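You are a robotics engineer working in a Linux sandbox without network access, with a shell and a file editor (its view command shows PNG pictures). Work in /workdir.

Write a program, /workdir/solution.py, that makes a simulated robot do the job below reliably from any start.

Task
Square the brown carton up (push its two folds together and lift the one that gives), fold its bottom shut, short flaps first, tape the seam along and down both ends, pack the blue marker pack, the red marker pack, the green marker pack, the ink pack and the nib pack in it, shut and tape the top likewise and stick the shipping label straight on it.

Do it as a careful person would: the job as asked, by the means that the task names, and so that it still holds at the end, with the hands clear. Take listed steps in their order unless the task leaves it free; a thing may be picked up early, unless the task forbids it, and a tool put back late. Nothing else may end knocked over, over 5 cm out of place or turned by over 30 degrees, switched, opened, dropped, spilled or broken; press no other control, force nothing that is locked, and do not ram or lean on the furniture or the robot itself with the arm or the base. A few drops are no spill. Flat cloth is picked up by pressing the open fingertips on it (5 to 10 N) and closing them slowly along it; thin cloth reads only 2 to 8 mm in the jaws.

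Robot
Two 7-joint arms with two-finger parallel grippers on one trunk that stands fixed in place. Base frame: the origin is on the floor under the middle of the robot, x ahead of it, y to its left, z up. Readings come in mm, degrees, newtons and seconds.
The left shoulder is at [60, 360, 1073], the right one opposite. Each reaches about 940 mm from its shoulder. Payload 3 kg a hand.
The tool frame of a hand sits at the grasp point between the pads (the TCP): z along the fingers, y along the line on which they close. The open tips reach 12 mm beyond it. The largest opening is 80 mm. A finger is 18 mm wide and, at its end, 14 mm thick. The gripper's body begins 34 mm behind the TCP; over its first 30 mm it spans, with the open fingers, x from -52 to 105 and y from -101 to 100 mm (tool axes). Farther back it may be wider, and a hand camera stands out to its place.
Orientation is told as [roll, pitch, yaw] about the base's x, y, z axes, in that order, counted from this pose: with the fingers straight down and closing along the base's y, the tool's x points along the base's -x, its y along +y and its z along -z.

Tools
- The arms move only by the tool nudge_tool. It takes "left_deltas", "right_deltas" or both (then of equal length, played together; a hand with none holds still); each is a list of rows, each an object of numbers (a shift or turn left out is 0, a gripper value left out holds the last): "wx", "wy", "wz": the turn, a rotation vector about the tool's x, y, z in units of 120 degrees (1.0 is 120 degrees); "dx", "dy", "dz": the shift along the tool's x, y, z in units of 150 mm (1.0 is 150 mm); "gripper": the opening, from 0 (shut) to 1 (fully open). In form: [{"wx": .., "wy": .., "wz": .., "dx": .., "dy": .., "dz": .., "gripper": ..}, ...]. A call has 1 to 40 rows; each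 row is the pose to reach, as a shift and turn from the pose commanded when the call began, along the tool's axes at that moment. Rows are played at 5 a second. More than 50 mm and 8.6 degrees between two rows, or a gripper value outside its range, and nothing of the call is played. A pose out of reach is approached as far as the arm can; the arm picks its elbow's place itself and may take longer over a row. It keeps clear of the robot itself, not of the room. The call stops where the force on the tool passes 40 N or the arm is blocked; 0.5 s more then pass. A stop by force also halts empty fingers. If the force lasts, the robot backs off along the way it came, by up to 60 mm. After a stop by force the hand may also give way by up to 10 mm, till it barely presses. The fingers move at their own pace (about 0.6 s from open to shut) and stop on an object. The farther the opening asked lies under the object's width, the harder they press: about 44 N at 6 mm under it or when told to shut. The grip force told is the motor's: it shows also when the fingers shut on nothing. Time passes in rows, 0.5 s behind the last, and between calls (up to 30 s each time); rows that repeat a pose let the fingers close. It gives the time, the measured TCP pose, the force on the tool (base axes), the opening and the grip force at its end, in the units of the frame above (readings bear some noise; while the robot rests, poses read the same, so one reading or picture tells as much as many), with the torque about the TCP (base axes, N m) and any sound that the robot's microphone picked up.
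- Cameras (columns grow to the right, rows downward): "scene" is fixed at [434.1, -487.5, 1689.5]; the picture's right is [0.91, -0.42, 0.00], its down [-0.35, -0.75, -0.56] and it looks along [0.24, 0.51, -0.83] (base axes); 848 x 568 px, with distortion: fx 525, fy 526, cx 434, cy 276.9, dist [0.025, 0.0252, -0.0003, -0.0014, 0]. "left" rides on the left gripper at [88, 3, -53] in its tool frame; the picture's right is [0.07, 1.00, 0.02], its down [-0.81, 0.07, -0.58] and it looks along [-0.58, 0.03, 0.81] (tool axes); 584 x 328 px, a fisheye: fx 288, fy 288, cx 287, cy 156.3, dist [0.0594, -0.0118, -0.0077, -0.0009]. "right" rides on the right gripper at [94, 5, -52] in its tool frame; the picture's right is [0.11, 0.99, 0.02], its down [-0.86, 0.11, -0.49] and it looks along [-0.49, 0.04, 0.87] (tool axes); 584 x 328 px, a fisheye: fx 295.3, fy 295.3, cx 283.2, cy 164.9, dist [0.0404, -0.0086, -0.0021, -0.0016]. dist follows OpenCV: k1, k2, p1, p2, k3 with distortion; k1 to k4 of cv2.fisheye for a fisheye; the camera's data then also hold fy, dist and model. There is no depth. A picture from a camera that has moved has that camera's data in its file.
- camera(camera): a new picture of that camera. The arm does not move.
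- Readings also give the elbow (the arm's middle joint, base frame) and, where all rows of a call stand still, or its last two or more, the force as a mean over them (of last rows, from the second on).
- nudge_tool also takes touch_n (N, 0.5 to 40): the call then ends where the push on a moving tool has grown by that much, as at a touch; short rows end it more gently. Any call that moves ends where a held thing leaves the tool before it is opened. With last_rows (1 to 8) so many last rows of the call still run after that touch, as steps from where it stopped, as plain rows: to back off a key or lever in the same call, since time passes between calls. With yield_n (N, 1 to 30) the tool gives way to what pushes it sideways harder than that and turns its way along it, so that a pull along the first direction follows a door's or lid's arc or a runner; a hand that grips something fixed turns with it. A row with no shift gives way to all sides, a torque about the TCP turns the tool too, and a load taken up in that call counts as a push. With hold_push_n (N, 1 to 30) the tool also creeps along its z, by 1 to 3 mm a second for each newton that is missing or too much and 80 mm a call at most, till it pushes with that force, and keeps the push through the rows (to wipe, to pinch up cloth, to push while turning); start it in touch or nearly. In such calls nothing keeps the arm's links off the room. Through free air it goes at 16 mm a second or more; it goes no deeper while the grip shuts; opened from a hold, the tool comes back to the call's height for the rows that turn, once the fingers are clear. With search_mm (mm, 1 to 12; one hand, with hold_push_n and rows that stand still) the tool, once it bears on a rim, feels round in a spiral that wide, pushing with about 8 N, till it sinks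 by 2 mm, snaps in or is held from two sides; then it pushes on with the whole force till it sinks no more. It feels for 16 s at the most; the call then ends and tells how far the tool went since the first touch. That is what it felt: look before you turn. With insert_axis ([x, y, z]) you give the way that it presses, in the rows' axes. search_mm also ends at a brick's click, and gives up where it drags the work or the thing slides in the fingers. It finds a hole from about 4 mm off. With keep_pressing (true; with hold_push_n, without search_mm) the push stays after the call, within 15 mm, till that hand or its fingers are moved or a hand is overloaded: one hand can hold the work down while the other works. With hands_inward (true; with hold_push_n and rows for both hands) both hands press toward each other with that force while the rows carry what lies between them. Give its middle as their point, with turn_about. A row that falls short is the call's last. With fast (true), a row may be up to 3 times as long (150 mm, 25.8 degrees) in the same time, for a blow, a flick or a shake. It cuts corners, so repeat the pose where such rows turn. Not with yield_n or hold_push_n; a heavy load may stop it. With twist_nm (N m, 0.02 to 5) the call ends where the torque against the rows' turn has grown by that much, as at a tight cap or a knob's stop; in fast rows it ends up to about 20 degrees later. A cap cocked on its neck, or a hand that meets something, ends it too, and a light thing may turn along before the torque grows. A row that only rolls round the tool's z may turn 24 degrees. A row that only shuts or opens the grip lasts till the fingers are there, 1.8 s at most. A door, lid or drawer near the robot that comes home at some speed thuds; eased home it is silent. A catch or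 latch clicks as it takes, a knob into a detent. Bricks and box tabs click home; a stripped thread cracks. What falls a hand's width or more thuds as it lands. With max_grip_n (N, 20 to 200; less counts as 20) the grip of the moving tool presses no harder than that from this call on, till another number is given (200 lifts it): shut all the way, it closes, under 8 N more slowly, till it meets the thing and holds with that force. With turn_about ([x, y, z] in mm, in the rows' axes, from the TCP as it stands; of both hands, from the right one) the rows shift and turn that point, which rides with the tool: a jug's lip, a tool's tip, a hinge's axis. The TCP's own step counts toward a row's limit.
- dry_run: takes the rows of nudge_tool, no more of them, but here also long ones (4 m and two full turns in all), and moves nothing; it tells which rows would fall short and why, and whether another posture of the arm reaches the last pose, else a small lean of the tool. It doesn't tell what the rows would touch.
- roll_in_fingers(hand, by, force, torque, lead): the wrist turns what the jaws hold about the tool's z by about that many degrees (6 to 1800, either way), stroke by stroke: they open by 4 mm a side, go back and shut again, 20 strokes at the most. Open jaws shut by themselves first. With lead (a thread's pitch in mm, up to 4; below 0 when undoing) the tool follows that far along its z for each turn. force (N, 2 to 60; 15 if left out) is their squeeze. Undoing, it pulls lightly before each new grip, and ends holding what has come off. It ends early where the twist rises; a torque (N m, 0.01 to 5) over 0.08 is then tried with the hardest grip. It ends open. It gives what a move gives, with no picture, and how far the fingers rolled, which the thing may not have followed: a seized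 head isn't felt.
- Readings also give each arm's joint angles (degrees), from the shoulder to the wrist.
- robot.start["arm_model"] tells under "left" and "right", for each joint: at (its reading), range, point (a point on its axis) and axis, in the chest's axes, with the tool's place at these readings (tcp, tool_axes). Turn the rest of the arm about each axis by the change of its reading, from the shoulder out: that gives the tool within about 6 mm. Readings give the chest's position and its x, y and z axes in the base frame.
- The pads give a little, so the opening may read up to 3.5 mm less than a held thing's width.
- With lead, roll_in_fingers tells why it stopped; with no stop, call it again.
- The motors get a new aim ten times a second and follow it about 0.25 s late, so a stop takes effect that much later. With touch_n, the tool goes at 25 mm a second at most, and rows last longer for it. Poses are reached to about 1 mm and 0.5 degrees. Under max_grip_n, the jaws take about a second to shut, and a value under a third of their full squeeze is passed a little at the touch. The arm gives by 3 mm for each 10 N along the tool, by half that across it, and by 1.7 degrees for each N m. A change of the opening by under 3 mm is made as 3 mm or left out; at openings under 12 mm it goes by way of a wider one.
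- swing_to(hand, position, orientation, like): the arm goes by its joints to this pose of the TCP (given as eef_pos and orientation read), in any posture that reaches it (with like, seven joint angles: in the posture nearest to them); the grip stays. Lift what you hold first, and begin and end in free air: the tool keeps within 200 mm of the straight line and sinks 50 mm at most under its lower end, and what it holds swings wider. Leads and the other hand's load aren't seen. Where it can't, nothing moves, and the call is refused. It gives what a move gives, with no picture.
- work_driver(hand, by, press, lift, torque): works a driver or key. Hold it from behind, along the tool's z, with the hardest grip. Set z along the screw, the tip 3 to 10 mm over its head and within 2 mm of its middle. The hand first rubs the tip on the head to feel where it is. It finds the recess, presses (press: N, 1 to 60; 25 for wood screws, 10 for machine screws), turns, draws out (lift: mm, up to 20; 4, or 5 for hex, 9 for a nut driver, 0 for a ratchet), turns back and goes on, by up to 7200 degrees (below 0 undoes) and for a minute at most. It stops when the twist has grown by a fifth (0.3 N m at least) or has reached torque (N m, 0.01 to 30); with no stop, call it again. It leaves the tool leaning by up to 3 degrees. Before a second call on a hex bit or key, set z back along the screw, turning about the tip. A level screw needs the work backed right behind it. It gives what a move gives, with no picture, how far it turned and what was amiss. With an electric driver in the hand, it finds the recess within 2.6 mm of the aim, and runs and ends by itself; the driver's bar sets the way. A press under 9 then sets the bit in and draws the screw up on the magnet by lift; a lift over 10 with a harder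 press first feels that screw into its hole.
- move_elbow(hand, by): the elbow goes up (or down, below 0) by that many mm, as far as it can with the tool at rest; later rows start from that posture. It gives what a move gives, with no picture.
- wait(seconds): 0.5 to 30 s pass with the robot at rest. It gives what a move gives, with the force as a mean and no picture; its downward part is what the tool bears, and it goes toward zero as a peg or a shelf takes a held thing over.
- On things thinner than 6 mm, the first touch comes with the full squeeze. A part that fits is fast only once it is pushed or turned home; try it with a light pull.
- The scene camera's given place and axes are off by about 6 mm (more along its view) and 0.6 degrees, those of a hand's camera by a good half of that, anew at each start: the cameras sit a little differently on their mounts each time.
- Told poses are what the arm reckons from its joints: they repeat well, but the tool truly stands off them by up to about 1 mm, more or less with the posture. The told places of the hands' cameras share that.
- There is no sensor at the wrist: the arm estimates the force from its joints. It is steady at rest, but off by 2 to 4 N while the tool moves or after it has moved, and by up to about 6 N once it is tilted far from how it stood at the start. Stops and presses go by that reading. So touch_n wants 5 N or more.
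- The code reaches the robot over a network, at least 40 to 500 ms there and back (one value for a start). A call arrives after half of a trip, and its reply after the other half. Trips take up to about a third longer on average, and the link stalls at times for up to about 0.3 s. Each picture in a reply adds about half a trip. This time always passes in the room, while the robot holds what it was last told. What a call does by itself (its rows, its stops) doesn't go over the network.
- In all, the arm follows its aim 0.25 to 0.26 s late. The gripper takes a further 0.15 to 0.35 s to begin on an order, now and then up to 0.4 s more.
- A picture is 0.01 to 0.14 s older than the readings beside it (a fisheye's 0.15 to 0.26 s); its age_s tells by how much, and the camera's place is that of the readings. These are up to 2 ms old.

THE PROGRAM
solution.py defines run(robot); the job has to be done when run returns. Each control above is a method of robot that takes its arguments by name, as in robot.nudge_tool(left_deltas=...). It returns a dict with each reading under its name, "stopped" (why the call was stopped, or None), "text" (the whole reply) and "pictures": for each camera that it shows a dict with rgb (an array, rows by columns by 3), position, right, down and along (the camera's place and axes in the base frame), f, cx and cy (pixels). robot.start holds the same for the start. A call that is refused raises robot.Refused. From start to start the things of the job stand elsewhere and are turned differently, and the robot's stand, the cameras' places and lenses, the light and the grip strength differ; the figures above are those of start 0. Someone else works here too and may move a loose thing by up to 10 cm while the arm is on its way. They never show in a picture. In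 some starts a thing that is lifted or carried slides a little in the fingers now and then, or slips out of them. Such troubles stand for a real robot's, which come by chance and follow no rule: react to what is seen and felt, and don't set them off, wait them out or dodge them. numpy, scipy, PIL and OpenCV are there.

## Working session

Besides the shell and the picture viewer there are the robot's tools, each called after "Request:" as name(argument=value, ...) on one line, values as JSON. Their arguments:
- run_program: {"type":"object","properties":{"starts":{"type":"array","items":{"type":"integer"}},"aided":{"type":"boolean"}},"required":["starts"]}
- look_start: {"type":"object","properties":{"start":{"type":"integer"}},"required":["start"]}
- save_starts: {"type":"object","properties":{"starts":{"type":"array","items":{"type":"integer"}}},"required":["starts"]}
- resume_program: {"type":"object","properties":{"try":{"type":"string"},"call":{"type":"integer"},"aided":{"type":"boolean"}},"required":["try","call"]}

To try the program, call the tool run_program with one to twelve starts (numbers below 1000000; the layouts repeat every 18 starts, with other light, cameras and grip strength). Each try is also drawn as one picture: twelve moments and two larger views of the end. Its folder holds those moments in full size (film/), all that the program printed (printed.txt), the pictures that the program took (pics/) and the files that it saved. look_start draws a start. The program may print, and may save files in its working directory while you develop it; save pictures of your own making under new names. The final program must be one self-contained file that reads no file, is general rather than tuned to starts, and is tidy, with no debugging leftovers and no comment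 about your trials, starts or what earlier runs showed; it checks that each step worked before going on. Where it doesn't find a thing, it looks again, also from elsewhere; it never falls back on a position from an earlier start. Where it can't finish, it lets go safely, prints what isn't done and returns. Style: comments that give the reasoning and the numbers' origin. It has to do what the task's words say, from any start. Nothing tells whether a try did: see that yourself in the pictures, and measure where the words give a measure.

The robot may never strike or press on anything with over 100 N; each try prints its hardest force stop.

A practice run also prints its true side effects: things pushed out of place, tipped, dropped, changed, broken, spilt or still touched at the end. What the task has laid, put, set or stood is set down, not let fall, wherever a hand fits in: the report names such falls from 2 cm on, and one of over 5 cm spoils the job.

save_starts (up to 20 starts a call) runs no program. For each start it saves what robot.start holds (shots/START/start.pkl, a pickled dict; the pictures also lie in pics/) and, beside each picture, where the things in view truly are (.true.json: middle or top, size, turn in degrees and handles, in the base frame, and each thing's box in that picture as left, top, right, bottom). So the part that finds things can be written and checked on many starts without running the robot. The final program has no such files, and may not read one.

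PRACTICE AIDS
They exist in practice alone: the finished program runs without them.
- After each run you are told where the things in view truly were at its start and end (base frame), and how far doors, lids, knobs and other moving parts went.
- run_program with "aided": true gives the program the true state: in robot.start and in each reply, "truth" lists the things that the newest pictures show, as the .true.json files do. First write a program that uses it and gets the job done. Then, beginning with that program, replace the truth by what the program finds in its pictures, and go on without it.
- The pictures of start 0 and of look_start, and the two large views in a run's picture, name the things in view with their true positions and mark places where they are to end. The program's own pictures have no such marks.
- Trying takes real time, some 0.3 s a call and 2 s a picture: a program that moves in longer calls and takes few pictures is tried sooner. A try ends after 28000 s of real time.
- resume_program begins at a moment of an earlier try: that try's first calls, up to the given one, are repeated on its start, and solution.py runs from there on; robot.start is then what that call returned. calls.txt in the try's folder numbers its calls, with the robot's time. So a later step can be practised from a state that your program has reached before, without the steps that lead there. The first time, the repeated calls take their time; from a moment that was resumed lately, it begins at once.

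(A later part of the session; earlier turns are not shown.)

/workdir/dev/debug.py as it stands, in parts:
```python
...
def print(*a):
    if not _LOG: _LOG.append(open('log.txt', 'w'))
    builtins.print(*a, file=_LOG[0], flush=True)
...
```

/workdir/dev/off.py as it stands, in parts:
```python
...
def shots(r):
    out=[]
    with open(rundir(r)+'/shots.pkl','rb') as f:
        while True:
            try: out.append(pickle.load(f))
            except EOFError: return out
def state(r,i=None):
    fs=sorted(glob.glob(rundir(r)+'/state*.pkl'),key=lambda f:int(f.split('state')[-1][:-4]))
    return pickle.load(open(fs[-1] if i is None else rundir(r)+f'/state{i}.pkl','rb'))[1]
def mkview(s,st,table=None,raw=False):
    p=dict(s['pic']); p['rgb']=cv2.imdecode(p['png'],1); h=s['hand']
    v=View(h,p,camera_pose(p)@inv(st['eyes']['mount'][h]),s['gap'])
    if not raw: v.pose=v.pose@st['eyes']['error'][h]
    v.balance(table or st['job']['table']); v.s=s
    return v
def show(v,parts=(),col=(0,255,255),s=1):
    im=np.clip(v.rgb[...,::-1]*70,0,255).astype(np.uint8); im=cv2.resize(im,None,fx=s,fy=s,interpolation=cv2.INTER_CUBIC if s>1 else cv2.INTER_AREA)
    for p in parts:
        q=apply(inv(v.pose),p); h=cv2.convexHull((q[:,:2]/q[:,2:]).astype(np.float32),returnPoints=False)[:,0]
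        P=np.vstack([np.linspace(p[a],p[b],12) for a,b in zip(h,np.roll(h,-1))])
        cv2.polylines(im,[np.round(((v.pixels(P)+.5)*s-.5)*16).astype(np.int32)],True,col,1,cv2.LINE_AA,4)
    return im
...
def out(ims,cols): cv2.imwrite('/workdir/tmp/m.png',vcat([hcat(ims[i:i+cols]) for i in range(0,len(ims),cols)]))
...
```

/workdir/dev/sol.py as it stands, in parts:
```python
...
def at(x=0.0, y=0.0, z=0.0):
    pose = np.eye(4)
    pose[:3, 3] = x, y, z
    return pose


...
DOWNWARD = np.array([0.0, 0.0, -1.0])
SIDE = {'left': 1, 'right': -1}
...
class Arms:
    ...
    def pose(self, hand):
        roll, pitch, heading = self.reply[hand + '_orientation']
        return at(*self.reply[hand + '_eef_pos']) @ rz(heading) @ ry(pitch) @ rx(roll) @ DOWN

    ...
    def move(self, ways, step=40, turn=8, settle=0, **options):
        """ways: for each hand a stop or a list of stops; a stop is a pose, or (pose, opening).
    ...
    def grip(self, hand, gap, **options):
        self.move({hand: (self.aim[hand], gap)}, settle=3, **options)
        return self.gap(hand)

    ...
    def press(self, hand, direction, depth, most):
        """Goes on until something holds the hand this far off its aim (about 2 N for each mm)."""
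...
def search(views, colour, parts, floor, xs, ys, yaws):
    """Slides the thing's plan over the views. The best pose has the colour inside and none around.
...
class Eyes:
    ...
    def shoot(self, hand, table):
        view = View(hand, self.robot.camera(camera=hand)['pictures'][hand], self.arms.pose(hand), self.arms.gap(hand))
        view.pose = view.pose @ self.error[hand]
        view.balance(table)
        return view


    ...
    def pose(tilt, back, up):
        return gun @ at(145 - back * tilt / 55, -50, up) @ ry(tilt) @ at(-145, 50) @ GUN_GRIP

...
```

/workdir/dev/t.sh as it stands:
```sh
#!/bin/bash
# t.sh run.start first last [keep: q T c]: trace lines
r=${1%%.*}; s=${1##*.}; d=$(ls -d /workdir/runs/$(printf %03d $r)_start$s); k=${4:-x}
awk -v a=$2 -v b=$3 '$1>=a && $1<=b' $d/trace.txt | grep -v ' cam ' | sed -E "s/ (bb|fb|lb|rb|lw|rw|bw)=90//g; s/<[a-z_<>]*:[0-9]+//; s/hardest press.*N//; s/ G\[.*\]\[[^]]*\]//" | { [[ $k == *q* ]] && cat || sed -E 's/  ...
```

```bash
cd /workdir; grep -n "== 2[01]" -A3 runs/104_start163/log.txt | head -10 | cut -c1-150; dev/t.sh 104.163 662 686 | cut -c1-200; echo; dev/t.sh 104.181 668 682 | cut -c1-200
```

```text
102:== 20 laying the label on call=660 t=1323 real=1247 c=[652,-131,790],165,90 fb=90 ft=90 lb=90 lt=90 lw=90 rt=90
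103-  box: [672,-57,-15] moved [0,0,0] [94,106] m0.94 err [0.1,0.0,2.1,-0.3] bt bw fb ft lt rt rw  m[10,35,18,-12,0,28] m[-9,-35,18,-12,0,28] m[-3,34,
104-  label: [807,-480,1] m0.98 take_label err [1.1,0.5,1.1,0.2]
105-  unlike 674 take_label:1515 [-81,45,70,114,-110,12,-24] [-76,79,64,106,-152,22,-11]
106:== 21 pressing the label down call=687 t=1383 real=1318 c=[639,-129,790],164,90 bt=90 bw=90 fb=90 ft=90 lt=90 rb=90 rt=90 rw=90
107-SETBACK 21 693 the label is not on the carton
108-pressing the label down: the label is not on the carton
109:== 21 pressing the label down call=701 t=1406 real=1338 c=[600,-121,790],163,90 ft=90
110-SETBACK 21 706 the label is not on the carton
111-pressing the label down: the label is not on the carton
662 travel:814 R[556,-286,389] swing e[-0.7,0.5,0.5] F[0,0,2] t2.0
663 travel:814 L[564,136,428] swing e[0.1,0.3,-0.2] F[0,-1,-2] t2.5
664 travel:818 L[564,136,428] e[-0.3,-0.3,-0.1] F[-1,0,-1] g79.9 R[556,-286,389] e[-0.3,-0.3,0.1] F[1,1,2] g79.9
667 travel:814 R[817,-546,291] swing e[0.1,-0.2,-0.3] F[1,5,4] t3.7
668 travel:818 R[817,-546,291] e[0.0,0.1,0.1] F[1,5,3] g79.9
670 travel:814 R[748,-513,291] swing e[-0.3,0.4,0.6] F[2,2,0] t2.9
671 travel:818 R[748,-513,291] e[-0.3,0.3,0.3] F[2,2,0] g79.9
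673 travel:814 L[450,400,342] swing e[-0.2,-0.1,-0.2] F[2,-1,-2] t2.4
674 travel:814 R[727,-482,302] swing e[-0.5,0.0,-0.3] F[1,3,2] t3.7
675 travel:818 L[450,400,342] e[-0.3,-0.0,0.2] F[-3,-2,0] g79.9 R[727,-482,79] e[0.0,0.5,0.4] F[1,1,2] g26.1
676 take_label:1517 R[762,-481,93] e[0.1,-0.2,-0.3] F[-1,2,0] g26.1
677 take_label:1518 R[762,-481,93] e[0.2,-0.1,-0.1] F[-1,2,2] g0.3
678 take_label:1519 R[762,-481,193] e[-0.5,-0.2,-0.3] F[1,1,3] g0.3
679 travel:808 R[762,-481,342] e[-0.7,-0.0,-0.0] F[-2,0,2] g0.3
680 travel:814 R[637,-82,342] swing e[0.0,-0.1,0.4] F[1,1,2] t3.7
681 travel:818 R[637,-82,209] e[-0.2,0.1,-0.3] F[-2,0,3] g0.3
682 lay_label:1532 R[622,-78,129] e[0.1,0.2,0.2] F[0,3,4] g0.3
683 lay_label:1534 R[622,-78,127] e[-0.1,-0.0,0.6] F[0,3,6] g0.3
684 lay_label:1534 R[622,-78,125] e[-0.1,0.2,2.3] F[0,3,8] g0.3
685 lay_label:1535 R[622,-78,125] e[-0.2,0.3,2.4] F[0,3,4] g6.9
686 lay_label:1536 R[602,-73,151] e[-0.3,-0.0,-0.5] F[1,2,3] g6.3

668 travel:814 L[450,400,342] swing e[-0.2,0.1,-0.3] F[-1,0,-1] t2.7
669 travel:814 R[727,-482,302] swing e[0.1,0.6,0.2] F[0,-1,1] t3.8
670 travel:818 L[450,400,342] e[0.0,-0.1,-0.2] F[-1,0,1] g80.0 R[727,-482,79] e[-0.5,0.6,-0.5] F[1,-2,0] g26.2
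671 take_label:1517 R[762,-481,93] e[0.1,0.1,-0.1] F[0,-1,-2] g26.2
672 take_label:1518 R[762,-481,93] e[0.2,0.0,0.1] F[0,-2,0] g0.4
673 take_label:1519 R[762,-481,193] e[-0.3,0.2,0.1] F[0,0,0] g0.4
674 travel:808 R[762,-481,342] e[-0.2,0.1,0.2] F[0,-1,-1] g0.4
675 travel:814 R[637,-83,342] swing e[0.4,0.0,0.2] F[0,-2,-1] t3.7
676 travel:818 R[637,-83,209] e[0.4,0.5,-0.4] F[1,0,-1] g0.4
677 lay_label:1532 R[621,-79,129] e[-0.0,-0.1,0.1] F[0,-2,1] g0.4
678 lay_label:1534 R[621,-79,127] e[-0.1,0.1,1.4] F[0,0,3] g0.4
679 lay_label:1534 R[621,-79,126] e[-0.2,0.1,2.5] F[-1,-2,6] g0.4
680 lay_label:1535 R[621,-79,126] e[-0.2,0.3,2.5] F[0,0,1] g6.8
681 lay_label:1536 R[602,-73,151] e[0.2,0.3,-0.2] F[0,-1,-1] g6.8
682 lay_label:1537 R[602,-73,151] e[0.2,0.2,-0.3] F[0,-1,-1] g0.0
```

```bash
cd /workdir; dev/t.sh 104.163 686 692 c | cut -c1-260; grep -E "^(68[2-9]|69[01]) " runs/104_start163/trace.txt | grep -oE "^[0-9]+|lab\[[^]]*\]|c=\[[^]]*\],[-0-9]*" | tr '\n' ' '; echo; grep -E "^(67[7-9]|68[0-3]) " runs/104_start181/trace.txt | grep -oE "^[0-9]+|lab\[[^]]*\]|c=\[[^]]*\],[-0-9]*" | tr '\n' ' '; grep -n "lab\[" -B6 dev/debug.py | head -30; cat > tmp/a.py <<'E'
import sys; sys.path.insert(0,'/workdir/dev')
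from off import *
st=state('104.163',21); S=shots('104.163')
out([show(mkview(s,st),s=1) for s in S[-10:-8]],2)
E
python3 tmp/a.py
```

```text
686 lay_label:1536 R[602,-73,151] e[-0.3,-0.0,-0.5] F[1,2,3] g6.3 c=[639,-129,790],164,90 bt=90 ft=90 lt=90 rt=90 lab[-9,-35,124,-2,23,104,143]
687 lay_label:1537 R[602,-73,151] e[0.0,-0.2,-0.6] F[2,2,3] g0.0 c=[639,-129,790],164,90 bt=90 ft=90 lt=90 rt=90 lab[-9,-35,125,-1,20,104,146]
688 travel:808 R[602,-73,286] e[-0.6,-0.3,-0.3] F[1,2,2] g0.0 c=[600,-121,790],163,90 bt=90 ft=90 lt=90 rt=90 lab[-24,-37,233,-2,55,187,279]
689 travel:814 R[557,-287,389] swing e[-0.0,-0.3,0.1] F[2,1,2] t2.9 c=[600,-121,790],163,90 bt=90 ft=90 lt=90 rt=90 lab[-48,-244,324,-15,90,262,386]
690 travel:814 L[564,136,428] swing e[0.3,1.5,0.5] F[-2,-3,-2] t2.5 c=[600,-121,790],163,90 bt=90 ft=90 lt=90 rt=90 lab[-49,-243,324,-15,90,262,386]
691 travel:818 L[564,136,428] e[0.1,0.6,0.5] F[-1,-1,-2] g79.9 R[557,-287,389] e[-0.1,0.2,0.2] F[0,1,3] g79.9 c=[600,-121,790],163,90 bt=90 ft=90 lt=90 rt=90 lab[-90,-241,322,86,97,261,383]
682 c=[652,-131,790],165 lab[4,-34,119,0,3,104,135] 683 c=[652,-132,790],165 lab[4,-34,119,0,0,104,133] 684 c=[652,-132,790],165 lab[4,-34,119,0,0,104,133] 685 c=[652,-132,790],165 lab[2,-34,117,0,0,104,130] 686 c=[639,-129,790],164 lab[-9,-35,124,-2,23,104,143] 687 c=[639,-129,790],164 lab[-9,-35,125,-1,20,104,146] 688 c=[600,-121,790],163 lab[-24,-37,233,-2,55,187,279] 689 c=[600,-121,790],163 lab[-48,-244,324,-15,90,262,386] 690 c=[600,-121,790],163 lab[-49,-243,324,-15,90,262,386] 691 c=[600,-121,790],163 lab[-90,-241,322,86,97,261,383] 
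677 c=[652,-132,790],165 lab[4,-35,119,0,2,105,134] 678 c=[652,-132,790],165 lab[4,-35,119,0,0,105,133] 679 c=[652,-132,790],165 lab[4,-35,119,0,0,105,133] 680 c=[651,-132,790],165 lab[2,-35,118,0,0,105,131] 681 c=[651,-132,790],165 lab[-3,-35,105,0,0,105,105] 682 c=[651,-132,790],165 lab[-3,-35,105,0,0,105,105] 683 c=[651,-132,790],165 lab[-3,-35,105,0,0,105,105] 
```

View /workdir/tmp/m.png

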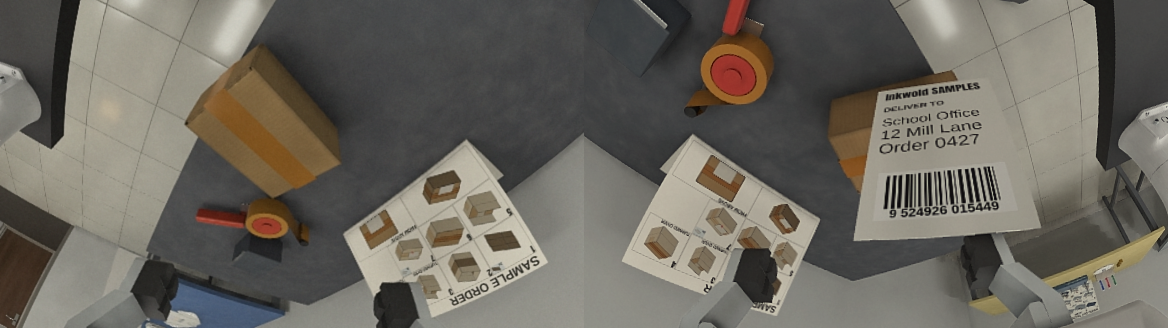

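```bash
cd /workdir; for d in runs/090_* runs/104_*; do python3 - $d <<'E'
import sys,re
L=[l for l in open(sys.argv[1]+'/trace.txt') if re.match(r'\d+ (lay_label|take_label)',l)]
if L:
    f=lambda l,p:(re.search(p,l) or [0,'-'])[1]
    print(sys.argv[1][-3:], 'take', [f(l,r'lab\[([^]]*)\]').split(',')[4:] for l in L[0:3]].__repr__().replace("'",'').replace(' ',''), 'g',f(L[2],r' g([\d.]+)'), '|', ' '.join(f(l,r'c=\[(\d+)')+':'+f(l,r'lab\[([^]]*)\]').split(',')[0]+'/'+f(l,r'lab\[([^]]*)\]').split(',')[-1]+'/'+f(l,r'e\[[^,]*,[^,]*,([^]]*)\]') for l in L[3:]))
E
done; grep -m1 -o "grip[^ ]*" runs/104_start163/trace.txt
```

```text
144 take [[0,74,85],[0,74,97],[47,117,196]] g 0.4 | 650:3/134/0.2 649:3/132/1.2 649:3/132/2.4 649:1/130/2.4 649:-3/105/-0.3 649:-3/105/-0.2
146 take [[0,74,85],[0,74,97],[47,118,197]] g 0.4 | 660:4/134/0.2 660:4/132/1.0 660:4/132/2.4 660:2/130/2.5 660:-2/105/0.0 660:-2/105/0.1
147 take [[0,74,85],[0,74,97],[47,118,197]] g 0.3 | 660:3/133/-0.3 660:3/132/1.0 660:3/132/2.4 660:2/130/2.4 653:-18/153/-0.3 653:-18/155/-0.2 656:5/133/0.2 656:4/132/3.3 656:3/130/3.3 656:-2/105/0.0 656:-2/105/-0.1
149 take [[0,75,85],[0,75,97],[47,118,197]] g 0.4 | 660:4/134/0.4 660:4/133/1.2 660:4/133/2.4 660:3/130/2.3 660:-2/105/0.2 660:-2/105/0.6
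151 take [[0,74,85],[0,74,97],[47,117,197]] g 0.4 | 662:5/133/0.3 662:5/132/0.9 662:5/132/2.4 661:4/130/2.4 661:-1/105/-0.1 661:-1/105/-0.2
152 take [[0,75,85],[0,75,97],[47,118,197]] g 0.4 | 670:5/133/-0.4 670:4/132/1.7 670:4/132/2.5 669:3/130/2.5 669:-2/105/-0.0 669:-2/105/-0.0
153 take [[0,74,86],[1,74,97],[47,117,197]] g 0.5 | 650:4/134/-0.0 650:4/132/0.8 650:4/132/2.4 650:3/130/2.3 650:-2/104/-0.0 650:-2/104/-0.1
154 take [[0,74,85],[0,74,97],[47,118,197]] g 0.3 | 680:4/133/-0.1 680:4/132/1.6 680:4/132/2.5 680:3/130/2.5 680:-1/105/-0.2 680:-1/105/-0.2
158 take [[0,75,85],[0,75,97],[47,118,197]] g 0.5 | 651:4/135/0.1 651:4/133/0.5 651:4/133/2.4 651:3/130/2.4 651:-2/105/-0.4 651:-2/105/-0.3
159 take [[0,75,85],[0,75,97],[47,117,196]] g 0.4 | 629:5/133/-0.1 629:5/132/2.0 629:4/130/2.0 629:-2/105/0.2 629:-2/105/0.2
160 take [[0,74,85],[0,74,96],[47,117,197]] g 0.5 | 649:4/133/0.0 649:4/131/1.0 649:4/131/2.5 649:2/129/2.6 649:-2/104/-0.0 649:-2/104/-0.0
161 take [[0,75,84],[0,75,97],[47,117,196]] g 0.5 | 628:4/133/0.1 628:4/133/2.2 628:2/131/2.1 628:-2/106/0.4 628:-2/106/0.4
163 take [[0,75,85],[0,75,97],[48,118,197]] g 0.3 | 652:4/135/0.2 652:4/133/0.6 652:4/133/2.3 652:2/130/2.4 639:-9/143/-0.5 639:-9/146/-0.6
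166 take [[0,75,85],[0,75,97],[47,118,197]] g 0.3 | 651:5/134/0.7 650:5/133/1.2 650:5/133/2.4 650:4/131/2.5 650:-2/105/0.4 650:-2/105/0.5
168 take [[0,74,84],[0,74,96],[47,116,196]] g 0.4 | 650:5/132/-0.4 650:5/132/2.4 650:4/130/2.4 649:-1/104/-0.1 649:-1/104/0.0
173 take [[0,75,86],[0,75,97],[47,118,197]] g 0.3 | 660:3/134/-0.0 660:3/132/1.7 660:3/132/2.4 660:2/130/2.5 660:-2/105/-0.2 660:-2/105/-0.2
174 take [[0,74,83],[0,74,96],[47,116,195]] g 0.3 | 661:5/133/0.0 661:5/132/1.9 661:3/130/2.0 661:-1/105/-0.1 661:-1/105/0.0
175 take [[0,75,85],[0,75,97],[47,118,197]] g 0.4 | 661:3/134/0.3 661:3/132/0.8 661:3/132/2.5 661:2/130/2.5 658:-4/105/0.3 658:-4/105/0.2
181 take [[0,75,85],[0,75,97],[47,118,197]] g 0.4 | 652:4/134/0.1 652:4/133/1.4 652:4/133/2.5 651:2/131/2.5 651:-3/105/-0.2 651:-3/105/-0.3
grip_gun:1182
```

```bash
cd /workdir/dev; cat > x.py <<'E'

def extra(job):
    SPY.step = 'laying the label'
    arms = job.arms
    arms.press('right', DOWNWARD, 2.5, 20)
    arms.grip('right', 6)
    a = arms.pose('right')
    for d in range(4, 45, 4):
        arms.move({'right': at(*-d * job.box[:3, 0]) @ at(z=0.5) @ a}, step=3, settle=2)
    arms.move({'right': at(z=30) @ arms.aim['right']}, step=5, settle=2)
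E
python3 build.py from=104.163:21 last=21 x=x.py stop=1; grep -n "lab" debug.py | head
```

```text
resume 104_start163 call 687
40:    def label(s):
41:        return ''.join(f" lab{_I(np.r_[apply(inv(s.job.box), x['centre']), wrap(x['yaw'] + 90 - yaw(s.job.box), 180), x.get('tilt', 0), np.array(x['foot_top_z']) - s.job.table])}" for x in s.fresh if x['name'] == 'shipping label')
76:                if 'label' in s.step: line += s.label()
119:        print(f'== end call={SPY.n} t={job.arms.reply["t"]:.0f} real={time.time() - t0:.0f}' + SPY.label() + SPY.carton())
129:    key = {'flat carton': 'brown carton', 'tape gun': 'red tape gun', 'label': 'shipping label'}.get(name, name)
134:    T = at(*x['centre'][:2], x['foot_top_z'][0]) @ rz(x['yaw'] + (90 if name in ('flat carton', 'label') else 0))
```

Request:
resume_program(try="104_start163", call=682, aided=true)

```text
start 163: the program ran to its end; ended at 1379 s after 2 calls; force stops 1, the hardest at 41 N; side effects: order label is still touched; picture: runs/105_start163/film.png
truly, at the start (base frame, mm): brown carton middle [686.0, 24.0, 740.0], turned -105.0 degrees; marker pack middle [773.0, 241.0, 749.0], turned -73.0 degrees; brown carton inside top [643.0, 36.0, 816.0], turned -105.0 degrees; marker pack middle [596.0, 239.0, 749.0], turned -88.0 degrees; marker pack middle [694.0, 231.0, 749.0], turned -78.0 degrees; ink pack middle [849.0, 294.0, 757.0], turned -80.0 degrees; nib pack middle [858.0, 188.0, 757.0], turned -76.0 degrees; shipping label middle [806.0, -481.0, 813.0], turned -89.0 degrees; brown carton right bottom flap middle [555.0, -132.0, 742.0], turned to -0.0 degrees (shut 90.0, open 0.0); brown carton back bottom flap middle [560.0, -97.0, 749.0], turned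 to 0.0 degrees (shut 90.0, open 0.0); brown carton right wall middle [637.0, -155.0, 742.0], turned to 2.0 degrees (shut 90.0, open 0.0); brown carton back wall middle [646.0, -121.0, 749.0], turned to 178.0 degrees (shut 90.0, open 0.0); brown carton left bottom flap middle [613.0, 80.0, 746.0], turned to 0.0 degrees (shut 90.0, open 0.0); brown carton right top flap middle [719.0, -177.0, 742.0], turned to -0.0 degrees (shut 90.0, open 0.0); brown carton back top flap middle [732.0, -144.0, 749.0], turned to 0.0 degrees (shut 90.0, open 0.0); brown carton front bottom flap middle [600.0, 47.0, 740.0], turned to 0.0 degrees (shut 90.0, open 0.0)
truly, at the end (base frame, mm): brown carton middle [650.0, -131.0, 790.0], turned 165.0 degrees; marker pack middle [689.0, -25.0, 756.0], turned -27.0 degrees; brown carton inside top [670.0, -57.0, 746.0], turned 165.0 degrees; marker pack middle [654.0, -88.0, 756.0], turned -28.0 degrees; marker pack middle [677.0, -23.0, 777.0], turned 152.0 degrees; ink pack middle [612.0, -67.0, 786.0], turned 155.0 degrees; nib pack middle [688.0, -92.0, 786.0], turned -26.0 degrees; shipping label middle [665.0, -90.0, 856.0], turned -105.0 degrees; brown carton front top flap middle [660.0, -95.0, 841.0], turned to 90.3 degrees (shut 90.0, open 0.0); brown carton right top flap middle [599.0, -38.0, 837.0], turned to 89.9 degrees (shut 90.0, open 0.0); brown carton back top flap middle [680.0, -20.0, 841.0], turned to 90.2 degrees (shut 90.0, open 0.0); brown carton right wall middle [562.0, -28.0, 790.0], turned to 89.9 degrees (shut 90.0, open 0.0); brown carton left top flap middle [741.0, -76.0, 837.0], turned to 89.9 degrees (shut 90.0, open 0.0); brown carton front bottom flap middle [660.0, -95.0, 740.0], turned to 90.0 degrees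 (shut 90.0, open 0.0); brown carton back wall middle [690.0, 17.0, 790.0], turned to 90.1 degrees (shut 90.0, open 0.0); brown carton back bottom flap middle [680.0, -20.0, 740.0], turned to 90.0 degrees (shut 90.0, open 0.0)
truly, parts that move: brown carton right bottom flap turns from 90 (shut) to 0 (open) degrees: -0 at the start, -0 to 108.5 on the way, 89.7 at the end; brown carton back bottom flap turns from 90 (shut) to 0 (open) degrees: 0 at the start, -2.3 to 90.1 on the way, 90 at the end; brown carton right wall turns from 90 (shut) to 0 (open) degrees: 2 at the start, 2 to 135 on the way, 89.9 at the end; brown carton back wall turns from 90 (shut) to 0 (open) degrees: 178 at the start, 45 to 178 on the way, 90.1 at the end; brown carton left bottom flap turns from 90 (shut) to 0 (open) degrees: 0 at the start, 0 to 108.5 on the way, 89.7 at the end; brown carton right top flap turns from 90 (shut) to 0 (open) degrees: -0 at the start, -0 to 102.5 on the way, 89.9 at the end; brown carton back top flap turns from 90 (shut) to 0 (open) degrees: 0 at the start, -103.8 to 90.3 on the way, 90.2 at the end; brown carton front bottom flap turns from 90 (shut) to 0 (open) degrees: 0 at the start, -0.3 to 90 on the way, 90 at the end
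```

```bash
cd /workdir; cat > dev/L.sh <<'E'
#!/bin/bash
d=$(ls -d /workdir/runs/* | sort -V | tail -1)
sed -E 's/ [a-z]{2}=-?[0-9]+//g; s/ [a-z_<>:0-9]+:[0-9]+//; s/ q\[[^]]*\]//g' $d/trace.txt | cut -c1-${W:-170} | tail -${1:-20}
E
chmod +x dev/L.sh; dev/L.sh
```

```text
688  R[602,-73,148] e[19.7,-5.1,-20.7] F[0,3,7] g0.3 T[-0.5,0.1,0.0] c=[652,-131,790],165,90 lab[4,-34,119,0,0,104,133]
689  R[602,-73,125] e[18.4,-4.1,1.2] F[2,3,7] g0.3 T[-0.5,-0.2,-0.0] c=[650,-131,790],165,90 lab[2,-34,118,0,0,104,132] !! stopped in row 15 (right hand): the force on th
```

```bash
cd /workdir/dev; sed -i "s/    arms = job.arms/    arms = job.arms; arms.aim = {h: arms.pose(h) for h in SIDE}/" x.py; python3 build.py from=104.163:21 last=21 x=x.py stop=1
```

```text
resume 104_start163 call 687
```

Request:
resume_program(try="104_start163", call=682, aided=true)

```text
start 163: the program ran to its end; ended at 1378 s after 2 calls; force stops 1, the hardest at 40 N; side effects: order label is still touched; picture: runs/106_start163/film.png
truly, at the start (base frame, mm): brown carton middle [686.0, 24.0, 740.0], turned -105.0 degrees; marker pack middle [773.0, 241.0, 749.0], turned -73.0 degrees; brown carton inside top [643.0, 36.0, 816.0], turned -105.0 degrees; marker pack middle [596.0, 239.0, 749.0], turned -88.0 degrees; marker pack middle [694.0, 231.0, 749.0], turned -78.0 degrees; ink pack middle [849.0, 294.0, 757.0], turned -80.0 degrees; nib pack middle [858.0, 188.0, 757.0], turned -76.0 degrees; shipping label middle [806.0, -481.0, 813.0], turned -89.0 degrees; brown carton right bottom flap middle [555.0, -132.0, 742.0], turned to -0.0 degrees (shut 90.0, open 0.0); brown carton back bottom flap middle [560.0, -97.0, 749.0], turned to 0.0 degrees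 (shut 90.0, open 0.0); brown carton right wall middle [637.0, -155.0, 742.0], turned to 2.0 degrees (shut 90.0, open 0.0); brown carton back wall middle [646.0, -121.0, 749.0], turned to 178.0 degrees (shut 90.0, open 0.0); brown carton left bottom flap middle [613.0, 80.0, 746.0], turned to 0.0 degrees (shut 90.0, open 0.0); brown carton right top flap middle [719.0, -177.0, 742.0], turned to -0.0 degrees (shut 90.0, open 0.0); brown carton back top flap middle [732.0, -144.0, 749.0], turned to 0.0 degrees (shut 90.0, open 0.0); brown carton front bottom flap middle [600.0, 47.0, 740.0], turned to 0.0 degrees (shut 90.0, open 0.0)
truly, at the end (base frame, mm): brown carton middle [651.0, -131.0, 790.0], turned 165.0 degrees; shipping label middle [666.0, -90.0, 856.0], turned -106.0 degrees; brown carton front top flap middle [661.0, -94.0, 841.0], turned to 90.3 degrees (shut 90.0, open 0.0); brown carton right top flap middle [600.0, -38.0, 837.0], turned to 89.9 degrees (shut 90.0, open 0.0); brown carton back top flap middle [681.0, -20.0, 841.0], turned to 90.2 degrees (shut 90.0, open 0.0); brown carton right wall middle [563.0, -27.0, 790.0], turned to 89.9 degrees (shut 90.0, open 0.0); brown carton left top flap middle [742.0, -76.0, 837.0], turned to 89.9 degrees (shut 90.0, open 0.0); brown carton front bottom flap middle [661.0, -94.0, 740.0], turned to 90.0 degrees (shut 90.0, open 0.0); brown carton back wall middle [691.0, 17.0, 790.0], turned to 90.1 degrees (shut 90.0, open 0.0); brown carton left wall middle [779.0, -86.0, 790.0], turned to 89.9 degrees (shut 90.0, open 0.0); red tape gun middle [747.0, -336.0, 767.0], turned 27.0 degrees
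truly, parts that move: brown carton right bottom flap turns from 90 (shut) to 0 (open) degrees: -0 at the start, -0 to -0 on the way, -0 at the end; brown carton back bottom flap turns from 90 (shut) to 0 (open) degrees: 0 at the start, 0 to 0 on the way, 0 at the end; brown carton right wall turns from 90 (shut) to 0 (open) degrees: 2 at the start, 2 to 89.9 on the way, 89.9 at the end; brown carton back wall turns from 90 (shut) to 0 (open) degrees: 178 at the start, 90.1 to 178 on the way, 90.1 at the end; brown carton left bottom flap turns from 90 (shut) to 0 (open) degrees: 0 at the start, 0 to 0 on the way, 0 at the end; brown carton right top flap turns from 90 (shut) to 0 (open) degrees: -0 at the start, -0 to 89.9 on the way, 89.9 at the end; brown carton back top flap turns from 90 (shut) to 0 (open) degrees: 0 at the start, 0 to 90.3 on the way, 90.2 at the end; brown carton front bottom flap turns from 90 (shut) to 0 (open) degrees: 0 at the start, 0 to 90 on the way, 90 at the end
```

```bash
cd /workdir; dev/L.sh
```

```text
688  R[602,-73,148] e[19.6,-5.1,-20.5] F[0,2,7] g0.3 T[-0.4,0.1,0.0] c=[652,-131,790],165,90 lab[4,-34,119,0,0,104,133]
689  R[602,-73,125] e[18.6,-3.7,1.2] F[2,2,6] g0.3 T[-0.5,-0.2,0.2] c=[651,-131,790],165,90 lab[3,-34,118,-1,0,104,132] !! stopped in row 15 (right hand): the force on th
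```

```bash
cd /workdir/dev; sed -n 88,121p debug.py | cut -c1-220
```

```text
    SPY = Spy(robot, n)
    if state:
        job = Job.__new__(Job); d = pickle.loads(base64.b64decode(state))
        job.longs = job.shorts = (0, 0); job.__dict__.update(d['job']); job.arms = Arms.__new__(Arms); job.eyes = Eyes.__new__(Eyes)
        job.arms.__dict__.update(d['arms'], robot=SPY); job.eyes.__dict__.update(d['eyes'], robot=SPY, arms=job.arms)
    else:
        job = Job(SPY)
    SPY.job = job; t0 = time.time()
    strip = lambda o: {k: v for k, v in o.__dict__.items() if k not in ('robot', 'arms', 'eyes', 'steps')}
    def save(i):
        a = strip(job.arms); a['reply'] = {k: v for k, v in a['reply'].items() if k not in ('pictures', 'truth')}
        pickle.dump((SPY.n, dict(job=strip(job), arms=a, eyes=strip(job.eyes))), open(f'state{i}.pkl', 'wb'))
    job.gun_home = (job.gun_home or [None])[0] if isinstance(job.gun_home, list) else job.gun_home; job.__dict__.setdefault('gun_slip', 0.0); job.arms.__dict__.setdefault('heard', [])
    def wrap_step(i, name, step):
        tries = []
        def go():
            if not tries: save(i)
            tries.append(1); SPY.step = name; print('==', i, name, f'call={SPY.n} t={job.arms.reply["t"]:.0f} real={time.time() - t0:.0f}' + SPY.carton())
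            try: step()
            except (Setback, SPY.Refused) as e:
                print('SETBACK', i, SPY.n, str(e)[:200])
                if STOP: raise SystemError
                raise
            finally:
                if SPY.heard: print('  heard', SPY.heard); SPY.heard = ''
            save(i + 1)
        return name, go
    todo = [wrap_step(i, *x) for i, x in enumerate(job.steps())][first:LAST]
    job.steps = lambda: todo
    try:
        job.work()
        print(f'== end call={SPY.n} t={job.arms.reply["t"]:.0f} real={time.time() - t0:.0f}' + SPY.label() + SPY.carton())
        if 'extra' in globals(): extra(job)
    except Exception as e:
```

```bash
cd /workdir/dev; cat > x.py <<'E'

def extra(job):
    SPY.step = 'laying the label'
    arms = job.arms; arms.reply = SPY.start; arms.aim = {h: arms.pose(h) for h in SIDE}
    arms.press('right', DOWNWARD, 2.5, 20)
    arms.grip('right', 6)
    a = arms.pose('right')
    for d in (3, 6, 10, 14, 18, 0):
        arms.move({'right': a @ at(z=-d)}, step=3, settle=2)
    for d in range(4, 45, 4):
        arms.move({'right': at(*-d * job.box[:3, 0]) @ at(z=0.5) @ a}, step=3, settle=2)
    arms.move({'right': at(z=30) @ arms.aim['right']}, step=5, settle=2)
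E
python3 build.py from=104.163:21 last=21 x=x.py stop=1
```

```text
resume 104_start163 call 687
```

Request:
resume_program(try="104_start163", call=682, aided=true)

```text
start 163: the program ran to its end; ended at 1407 s after 21 calls; force stops 0; side effects: none; picture: runs/107_start163/film.png
truly, at the start (base frame, mm): brown carton middle [686.0, 24.0, 740.0], turned -105.0 degrees; marker pack middle [773.0, 241.0, 749.0], turned -73.0 degrees; brown carton inside top [643.0, 36.0, 816.0], turned -105.0 degrees; marker pack middle [596.0, 239.0, 749.0], turned -88.0 degrees; marker pack middle [694.0, 231.0, 749.0], turned -78.0 degrees; ink pack middle [849.0, 294.0, 757.0], turned -80.0 degrees; nib pack middle [858.0, 188.0, 757.0], turned -76.0 degrees; shipping label middle [806.0, -481.0, 813.0], turned -89.0 degrees; brown carton right bottom flap middle [555.0, -132.0, 742.0], turned to -0.0 degrees (shut 90.0, open 0.0); brown carton back bottom flap middle [560.0, -97.0, 749.0], turned to 0.0 degrees (shut 90.0, open 0.0); brown carton right wall middle [637.0, -155.0, 742.0], turned to 2.0 degrees (shut 90.0, open 0.0); brown carton back wall middle [646.0, -121.0, 749.0], turned to 178.0 degrees (shut 90.0, open 0.0); brown carton left bottom flap middle [613.0, 80.0, 746.0], turned to 0.0 degrees (shut 90.0, open 0.0); brown carton right top flap middle [719.0, -177.0, 742.0], turned to -0.0 degrees (shut 90.0, open 0.0); brown carton back top flap middle [732.0, -144.0, 749.0], turned to 0.0 degrees (shut 90.0, open 0.0); brown carton front bottom flap middle [600.0, 47.0, 740.0], turned to 0.0 degrees (shut 90.0, open 0.0)
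truly, at the end (base frame, mm): brown carton middle [651.0, -132.0, 790.0], turned 165.0 degrees; shipping label middle [661.0, -89.0, 843.0], turned -105.0 degrees; brown carton right top flap middle [600.0, -38.0, 837.0], turned to 89.9 degrees (shut 90.0, open 0.0); brown carton front top flap middle [661.0, -95.0, 841.0], turned to 90.2 degrees (shut 90.0, open 0.0); brown carton right wall middle [563.0, -28.0, 790.0], turned to 89.9 degrees (shut 90.0, open 0.0); brown carton back top flap middle [681.0, -20.0, 841.0], turned to 90.2 degrees (shut 90.0, open 0.0); brown carton left top flap middle [742.0, -77.0, 837.0], turned to 89.9 degrees (shut 90.0, open 0.0); brown carton back wall middle [691.0, 17.0, 790.0], turned to 90.1 degrees (shut 90.0, open 0.0); brown carton left wall middle [779.0, -86.0, 790.0], turned to 89.9 degrees (shut 90.0, open 0.0); red tape gun middle [747.0, -336.0, 767.0], turned 27.0 degrees
truly, parts that move: brown carton right bottom flap turns from 90 (shut) to 0 (open) degrees: -0 at the start, -0 to -0 on the way, -0 at the end; brown carton back bottom flap turns from 90 (shut) to 0 (open) degrees: 0 at the start, 0 to 0 on the way, 0 at the end; brown carton right wall turns from 90 (shut) to 0 (open) degrees: 2 at the start, 2 to 89.9 on the way, 89.9 at the end; brown carton back wall turns from 90 (shut) to 0 (open) degrees: 178 at the start, 90.1 to 178 on the way, 90.1 at the end; brown carton left bottom flap turns from 90 (shut) to 0 (open) degrees: 0 at the start, 0 to 0 on the way, 0 at the end; brown carton right top flap turns from 90 (shut) to 0 (open) degrees: -0 at the start, -0 to 89.9 on the way, 89.9 at the end; brown carton back top flap turns from 90 (shut) to 0 (open) degrees: 0 at the start, 0 to 90.3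 on the way, 90.2 at the end; brown carton front bottom flap turns from 90 (shut) to 0 (open) degrees: 0 at the start, 0 to 0 on the way, 0 at the end
```

```bash
cd /workdir; dev/L.sh 24
```

```text
688  R[622,-78,127] e[-0.2,-0.1,0.7] F[0,2,7] g0.3 T[-0.4,0.1,0.0] c=[652,-131,790],165,90 lab[4,-34,119,0,0,104,133]
689  R[622,-78,125] e[-0.4,0.3,2.4] F[-1,2,12] g0.3 T[-0.6,0.1,-0.1] c=[652,-131,790],165,90 lab[4,-34,118,0,0,104,133]
690  R[622,-78,125] e[-0.4,0.3,2.4] F[0,2,4] g6.9 T[-0.4,0.2,0.1] c=[651,-131,790],165,90 lab[2,-34,117,0,0,104,130]
691  R[620,-77,129] e[-0.4,-0.1,-0.3] F[0,2,4] g6.9 T[-0.3,0.1,0.1] c=[651,-131,790],165,90 lab[2,-34,117,0,0,104,130]
692  R[618,-77,132] e[-0.0,-0.6,-0.7] F[1,2,4] g6.9 T[-0.5,0.1,-0.1] c=[651,-131,790],165,90 lab[2,-34,117,0,0,104,130]
693  R[615,-76,135] e[-0.3,-0.4,0.2] F[1,1,3] g6.9 T[-0.2,0.2,0.1] c=[651,-131,790],165,90 lab[2,-34,117,0,0,104,130]
694  R[612,-75,137] e[-0.2,0.1,-0.5] F[1,1,4] g6.9 T[-0.1,0.2,0.1] c=[651,-131,790],165,90 lab[2,-34,117,0,0,104,130]
695  R[610,-74,140] e[-0.4,-0.1,0.2] F[1,2,3] g6.9 T[-0.2,0.1,0.0] c=[651,-131,790],165,90 lab[2,-34,117,0,0,104,130]
696  R[622,-78,127] e[-0.3,-0.2,0.2] F[-2,3,4] g6.9 T[-0.6,0.1,0.1] c=[651,-131,790],165,90 lab[2,-34,117,0,0,104,130]
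697  R[618,-77,128] e[-0.3,-0.7,-0.5] F[0,2,3] g6.9 T[-0.4,0.0,0.0] c=[651,-131,790],165,90 lab[1,-34,116,0,0,104,128]
698  R[614,-76,128] e[-0.4,-0.3,-0.4] F[0,2,4] g6.9 T[-0.3,0.1,0.1] c=[651,-132,790],165,90 lab[1,-34,115,0,0,104,126]
699  R[610,-75,128] e[-0.0,-0.3,-0.2] F[1,2,3] g6.9 T[-0.3,0.2,0.1] c=[651,-132,790],165,90 lab[0,-35,114,0,0,104,123]
700  R[606,-73,128] e[0.4,-0.2,0.3] F[-2,2,2] g6.9 T[-0.3,0.0,0.0] c=[651,-132,790],165,90 lab[-1,-35,113,0,0,104,121]
701  R[602,-72,128] e[-0.6,0.2,0.3] F[-2,1,2] g6.9 T[-0.3,-0.1,0.2] c=[651,-132,790],165,90 lab[-2,-34,105,0,0,105,105]
702  R[598,-71,128] e[-0.3,-0.0,-0.0] F[0,0,3] g6.9 T[-0.1,0.1,0.2] c=[651,-132,790],165,90 lab[-2,-34,105,0,0,105,105]
703  R[595,-70,128] e[0.0,-0.2,-0.3] F[0,0,3] g6.9 T[-0.2,-0.0,0.2] c=[651,-132,790],165,90 lab[-2,-34,105,0,0,105,105]
704  R[591,-69,128] e[-0.3,-0.4,-0.4] F[0,0,3] g6.9 T[-0.3,0.0,0.2] c=[651,-132,790],165,90 lab[-2,-34,105,0,0,105,105]
705  R[587,-68,128] e[0.0,0.3,0.1] F[0,0,4] g6.9 T[-0.1,0.1,0.2] c=[651,-132,790],165,90 lab[-2,-34,105,0,0,105,105]
706  R[583,-67,128] e[-0.4,0.2,0.2] F[2,1,3] g6.9 T[-0.1,0.1,0.0] c=[651,-132,790],165,90 lab[-2,-34,105,0,0,105,105]
707  R[579,-66,128] e[-0.5,-0.1,0.3] F[1,0,2] g6.9 T[-0.0,0.1,0.2] c=[651,-132,790],165,90 lab[-2,-34,105,0,0,105,105]
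708  R[579,-66,158] e[-0.4,0.1,0.1] F[-2,2,1] g6.9 T[-0.5,-0.3,-0.0] c=[651,-132,790],165,90 lab[-2,-34,105,0,0,105,105]
```

```bash
cd /workdir/dev; cat > x.py <<'E'

def extra(job):
    SPY.step = 'laying the label'
    arms = job.arms; arms.reply = SPY.start; arms.aim = {h: arms.pose(h) for h in SIDE}
    job.eyes.shoot('right', job.table)
    arms.move({'right': arms.aim['right'] @ at(z=26)}, step=3, settle=2)
    arms.move({'right': arms.aim['right'] @ at(z=-12)}, step=3, settle=2)
    arms.move({'right': arms.aim['right'] @ at(z=12)}, step=3, settle=2)
    job.eyes.shoot('right', job.table)
    arms.press('right', DOWNWARD, 5, 20)
    a = arms.aim['right']
    for d in range(3, 37, 3):
        arms.move({'right': at(*-d * job.box[:3, 0]) @ a}, step=3, settle=2)
    arms.move({'right': at(z=30) @ arms.aim['right']}, step=5, settle=2)
E
python3 build.py from=104.163:21 last=21 x=x.py stop=1
```

```text
resume 104_start163 call 687
```

Request:
resume_program(try="104_start163", call=686, aided=true)

```text
start 163: the program ran to its end; ended at 1414 s after 21 calls; force stops 0; side effects: order label is still touched; marker pack was let fall 3 cm into its place; picture: runs/108_start163/film.png
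truly, at the start (base frame, mm): brown carton middle [686.0, 24.0, 740.0], turned -105.0 degrees; marker pack middle [773.0, 241.0, 749.0], turned -73.0 degrees; brown carton inside top [643.0, 36.0, 816.0], turned -105.0 degrees; marker pack middle [596.0, 239.0, 749.0], turned -88.0 degrees; marker pack middle [694.0, 231.0, 749.0], turned -78.0 degrees; ink pack middle [849.0, 294.0, 757.0], turned -80.0 degrees; nib pack middle [858.0, 188.0, 757.0], turned -76.0 degrees; shipping label middle [806.0, -481.0, 813.0], turned -89.0 degrees; brown carton right bottom flap middle [555.0, -132.0, 742.0], turned to -0.0 degrees (shut 90.0, open 0.0); brown carton back bottom flap middle [560.0, -97.0, 749.0], turned to 0.0 degrees (shut 90.0, open 0.0); brown carton right wall middle [637.0, -155.0, 742.0], turned to 2.0 degrees (shut 90.0, open 0.0); brown carton back wall middle [646.0, -121.0, 749.0], turned to 178.0 degrees (shut 90.0, open 0.0); brown carton left bottom flap middle [613.0, 80.0, 746.0], turned to 0.0 degrees (shut 90.0, open 0.0); brown carton right top flap middle [719.0, -177.0, 742.0], turned to -0.0 degrees (shut 90.0, open 0.0); brown carton back top flap middle [732.0, -144.0, 749.0], turned to 0.0 degrees (shut 90.0, open 0.0); brown carton front bottom flap middle [600.0, 47.0, 740.0], turned to 0.0 degrees (shut 90.0, open 0.0)
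truly, at the end (base frame, mm): brown carton middle [607.0, -121.0, 790.0], turned 163.0 degrees; shipping label middle [626.0, -81.0, 866.0], turned -107.0 degrees; brown carton front top flap middle [618.0, -85.0, 841.0], turned to 90.2 degrees (shut 90.0, open 0.0); brown carton right top flap middle [559.0, -27.0, 837.0], turned to 89.8 degrees (shut 90.0, open 0.0); brown carton back top flap middle [640.0, -11.0, 841.0], turned to 90.1 degrees (shut 90.0, open 0.0); brown carton left top flap middle [700.0, -69.0, 837.0], turned to 89.8 degrees (shut 90.0, open 0.0); brown carton right wall middle [522.0, -15.0, 790.0], turned to 89.9 degrees (shut 90.0, open 0.0); brown carton back wall middle [651.0, 26.0, 790.0], turned to 90.1 degrees (shut 90.0, open 0.0); brown carton front bottom flap middle [618.0, -85.0, 740.0], turned to 90.0 degrees (shut 90.0, open 0.0); brown carton left wall middle [736.0, -80.0, 790.0], turned to 89.9 degrees (shut 90.0, open 0.0); red tape gun middle [747.0, -336.0, 767.0], turned 27.0 degrees
truly, parts that move: brown carton right bottom flap turns from 90 (shut) to 0 (open) degrees: -0 at the start, -0 to -0 on the way, -0 at the end; brown carton back bottom flap turns from 90 (shut) to 0 (open) degrees: 0 at the start, 0 to 0 on the way, 0 at the end; brown carton right wall turns from 90 (shut) to 0 (open) degrees: 2 at the start, 2 to 89.9 on the way, 89.9 at the end; brown carton back wall turns from 90 (shut) to 0 (open) degrees: 178 at the start, 90.1 to 178 on the way, 90.1 at the end; brown carton left bottom flap turns from 90 (shut) to 0 (open) degrees: 0 at the start, 0 to 0 on the way, 0 at the end; brown carton right top flap turns from 90 (shut) to 0 (open) degrees: -0 at the start, -0 to 89.9 on the way, 89.8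 at the end; brown carton back top flap turns from 90 (shut) to 0 (open) degrees: 0 at the start, 0 to 90.3 on the way, 90.1 at the end; brown carton front bottom flap turns from 90 (shut) to 0 (open) degrees: 0 at the start, 0 to 90 on the way, 90 at the end
```

```bash
cd /workdir; dev/L.sh 24
```

```text
688  cam right
689  R[619,-77,132] e[-0.1,-0.3,0.3] F[-1,3,4] g6.3 T[-0.5,0.1,0.1] c=[639,-129,790],164,90 lab[-9,-35,123,-2,23,104,142]
690  R[611,-75,140] e[-0.2,-0.1,-0.5] F[-2,2,2] g6.3 T[-0.4,-0.2,0.2] c=[639,-129,790],164,90 lab[-9,-35,124,-2,22,104,143]
691  R[619,-77,132] e[-0.1,0.0,0.0] F[-2,3,3] g6.3 T[-0.6,-0.2,0.1] c=[639,-129,790],164,90 lab[-9,-35,123,-2,22,104,141]
692  cam right
693  R[619,-77,127] e[0.2,0.1,0.1] F[-1,4,3] g6.3 T[-0.6,-0.0,0.0] c=[639,-129,790],164,90 lab[-11,-34,121,-2,20,104,137]
694  R[619,-77,122] e[-0.4,0.3,3.1] F[-2,4,10] g6.3 T[-0.5,0.6,0.0] c=[639,-129,790],164,90 lab[-11,-34,120,-2,16,104,135]
695  R[619,-77,120] e[-0.5,0.3,4.7] F[-2,4,13] g5.9 T[-0.5,0.6,-0.0] c=[639,-129,790],164,90 lab[-10,-35,120,-2,15,104,135]
696  R[616,-77,120] e[1.7,-0.2,4.5] F[2,3,12] g5.3 T[-0.5,0.5,0.1] c=[639,-129,790],164,90 lab[-10,-35,120,-2,14,104,135]
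697  R[614,-76,120] e[2.2,-0.7,4.4] F[4,2,12] g5.0 T[-0.4,0.4,0.1] c=[637,-129,790],164,90 lab[-13,-35,120,-2,13,104,135]
698  R[611,-75,120] e[1.6,-1.1,4.1] F[5,2,12] g5.0 T[-0.2,0.2,0.0] c=[634,-129,790],164,90 lab[-16,-36,119,-2,12,104,134]
699  R[608,-74,120] e[2.2,-1.0,4.0] F[6,1,12] g5.0 T[-0.3,0.3,0.1] c=[632,-128,790],164,90 lab[-18,-35,119,-2,12,104,134]
700  R[605,-73,120] e[2.1,-0.8,4.2] F[6,0,12] g5.0 T[-0.4,0.3,0.1] c=[629,-127,790],164,90 lab[-21,-35,119,-2,12,104,134]
701  R[602,-73,120] e[1.4,-0.3,3.9] F[4,0,12] g5.0 T[-0.3,0.3,0.1] c=[626,-125,790],164,90 lab[-24,-35,119,-2,12,104,134]
702  R[599,-72,120] e[1.6,-0.5,3.9] F[5,-1,12] g5.0 T[-0.4,0.2,0.2] c=[623,-125,790],164,90 lab[-27,-36,119,-2,11,105,134]
703  R[596,-71,120] e[2.0,-0.8,4.0] F[6,0,12] g4.6 T[-0.4,0.3,0.1] c=[621,-125,790],164,90 lab[-29,-35,119,-2,11,105,134]
704  R[593,-70,120] e[2.3,-1.1,3.8] F[5,0,12] g4.6 T[-0.3,0.2,0.1] c=[619,-124,790],163,90 lab[-32,-36,119,-2,11,105,134]
705  R[590,-69,120] e[2.1,-0.5,3.8] F[4,-1,12] g5.0 T[-0.2,0.2,0.2] c=[615,-123,790],163,90 lab[-35,-35,119,-2,11,105,134]
706  R[587,-69,120] e[2.2,-0.7,3.9] F[4,-1,11] g4.6 T[-0.2,0.0,0.2] c=[613,-122,790],163,90 lab[-38,-36,119,-2,11,105,134]
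707  R[585,-68,120] e[1.6,-0.8,3.6] F[4,-1,12] g4.6 T[-0.1,0.1,0.3] c=[609,-122,790],163,90 lab[-41,-35,119,-2,11,105,133]
708  R[585,-68,150] e[0.1,-0.2,-0.2] F[0,1,1] g6.3 T[-0.3,0.0,0.2] c=[607,-121,790],163,90 lab[-38,-36,128,-2,30,105,152]
```

```bash
cd /workdir; cat > tmp/a.py <<'E'
import sys; sys.path.insert(0,'/workdir/dev')
from off import *
st=state('104.163',21); S=shots(108)+shots('104.163')[-9:-8]
ims=[show(mkview(s,st),s=3) for s in S]
out([ims[0][500:,560:1160],ims[2][500:,1100:1700]],2)
E
python3 tmp/a.py
```

```text
(no output)
```

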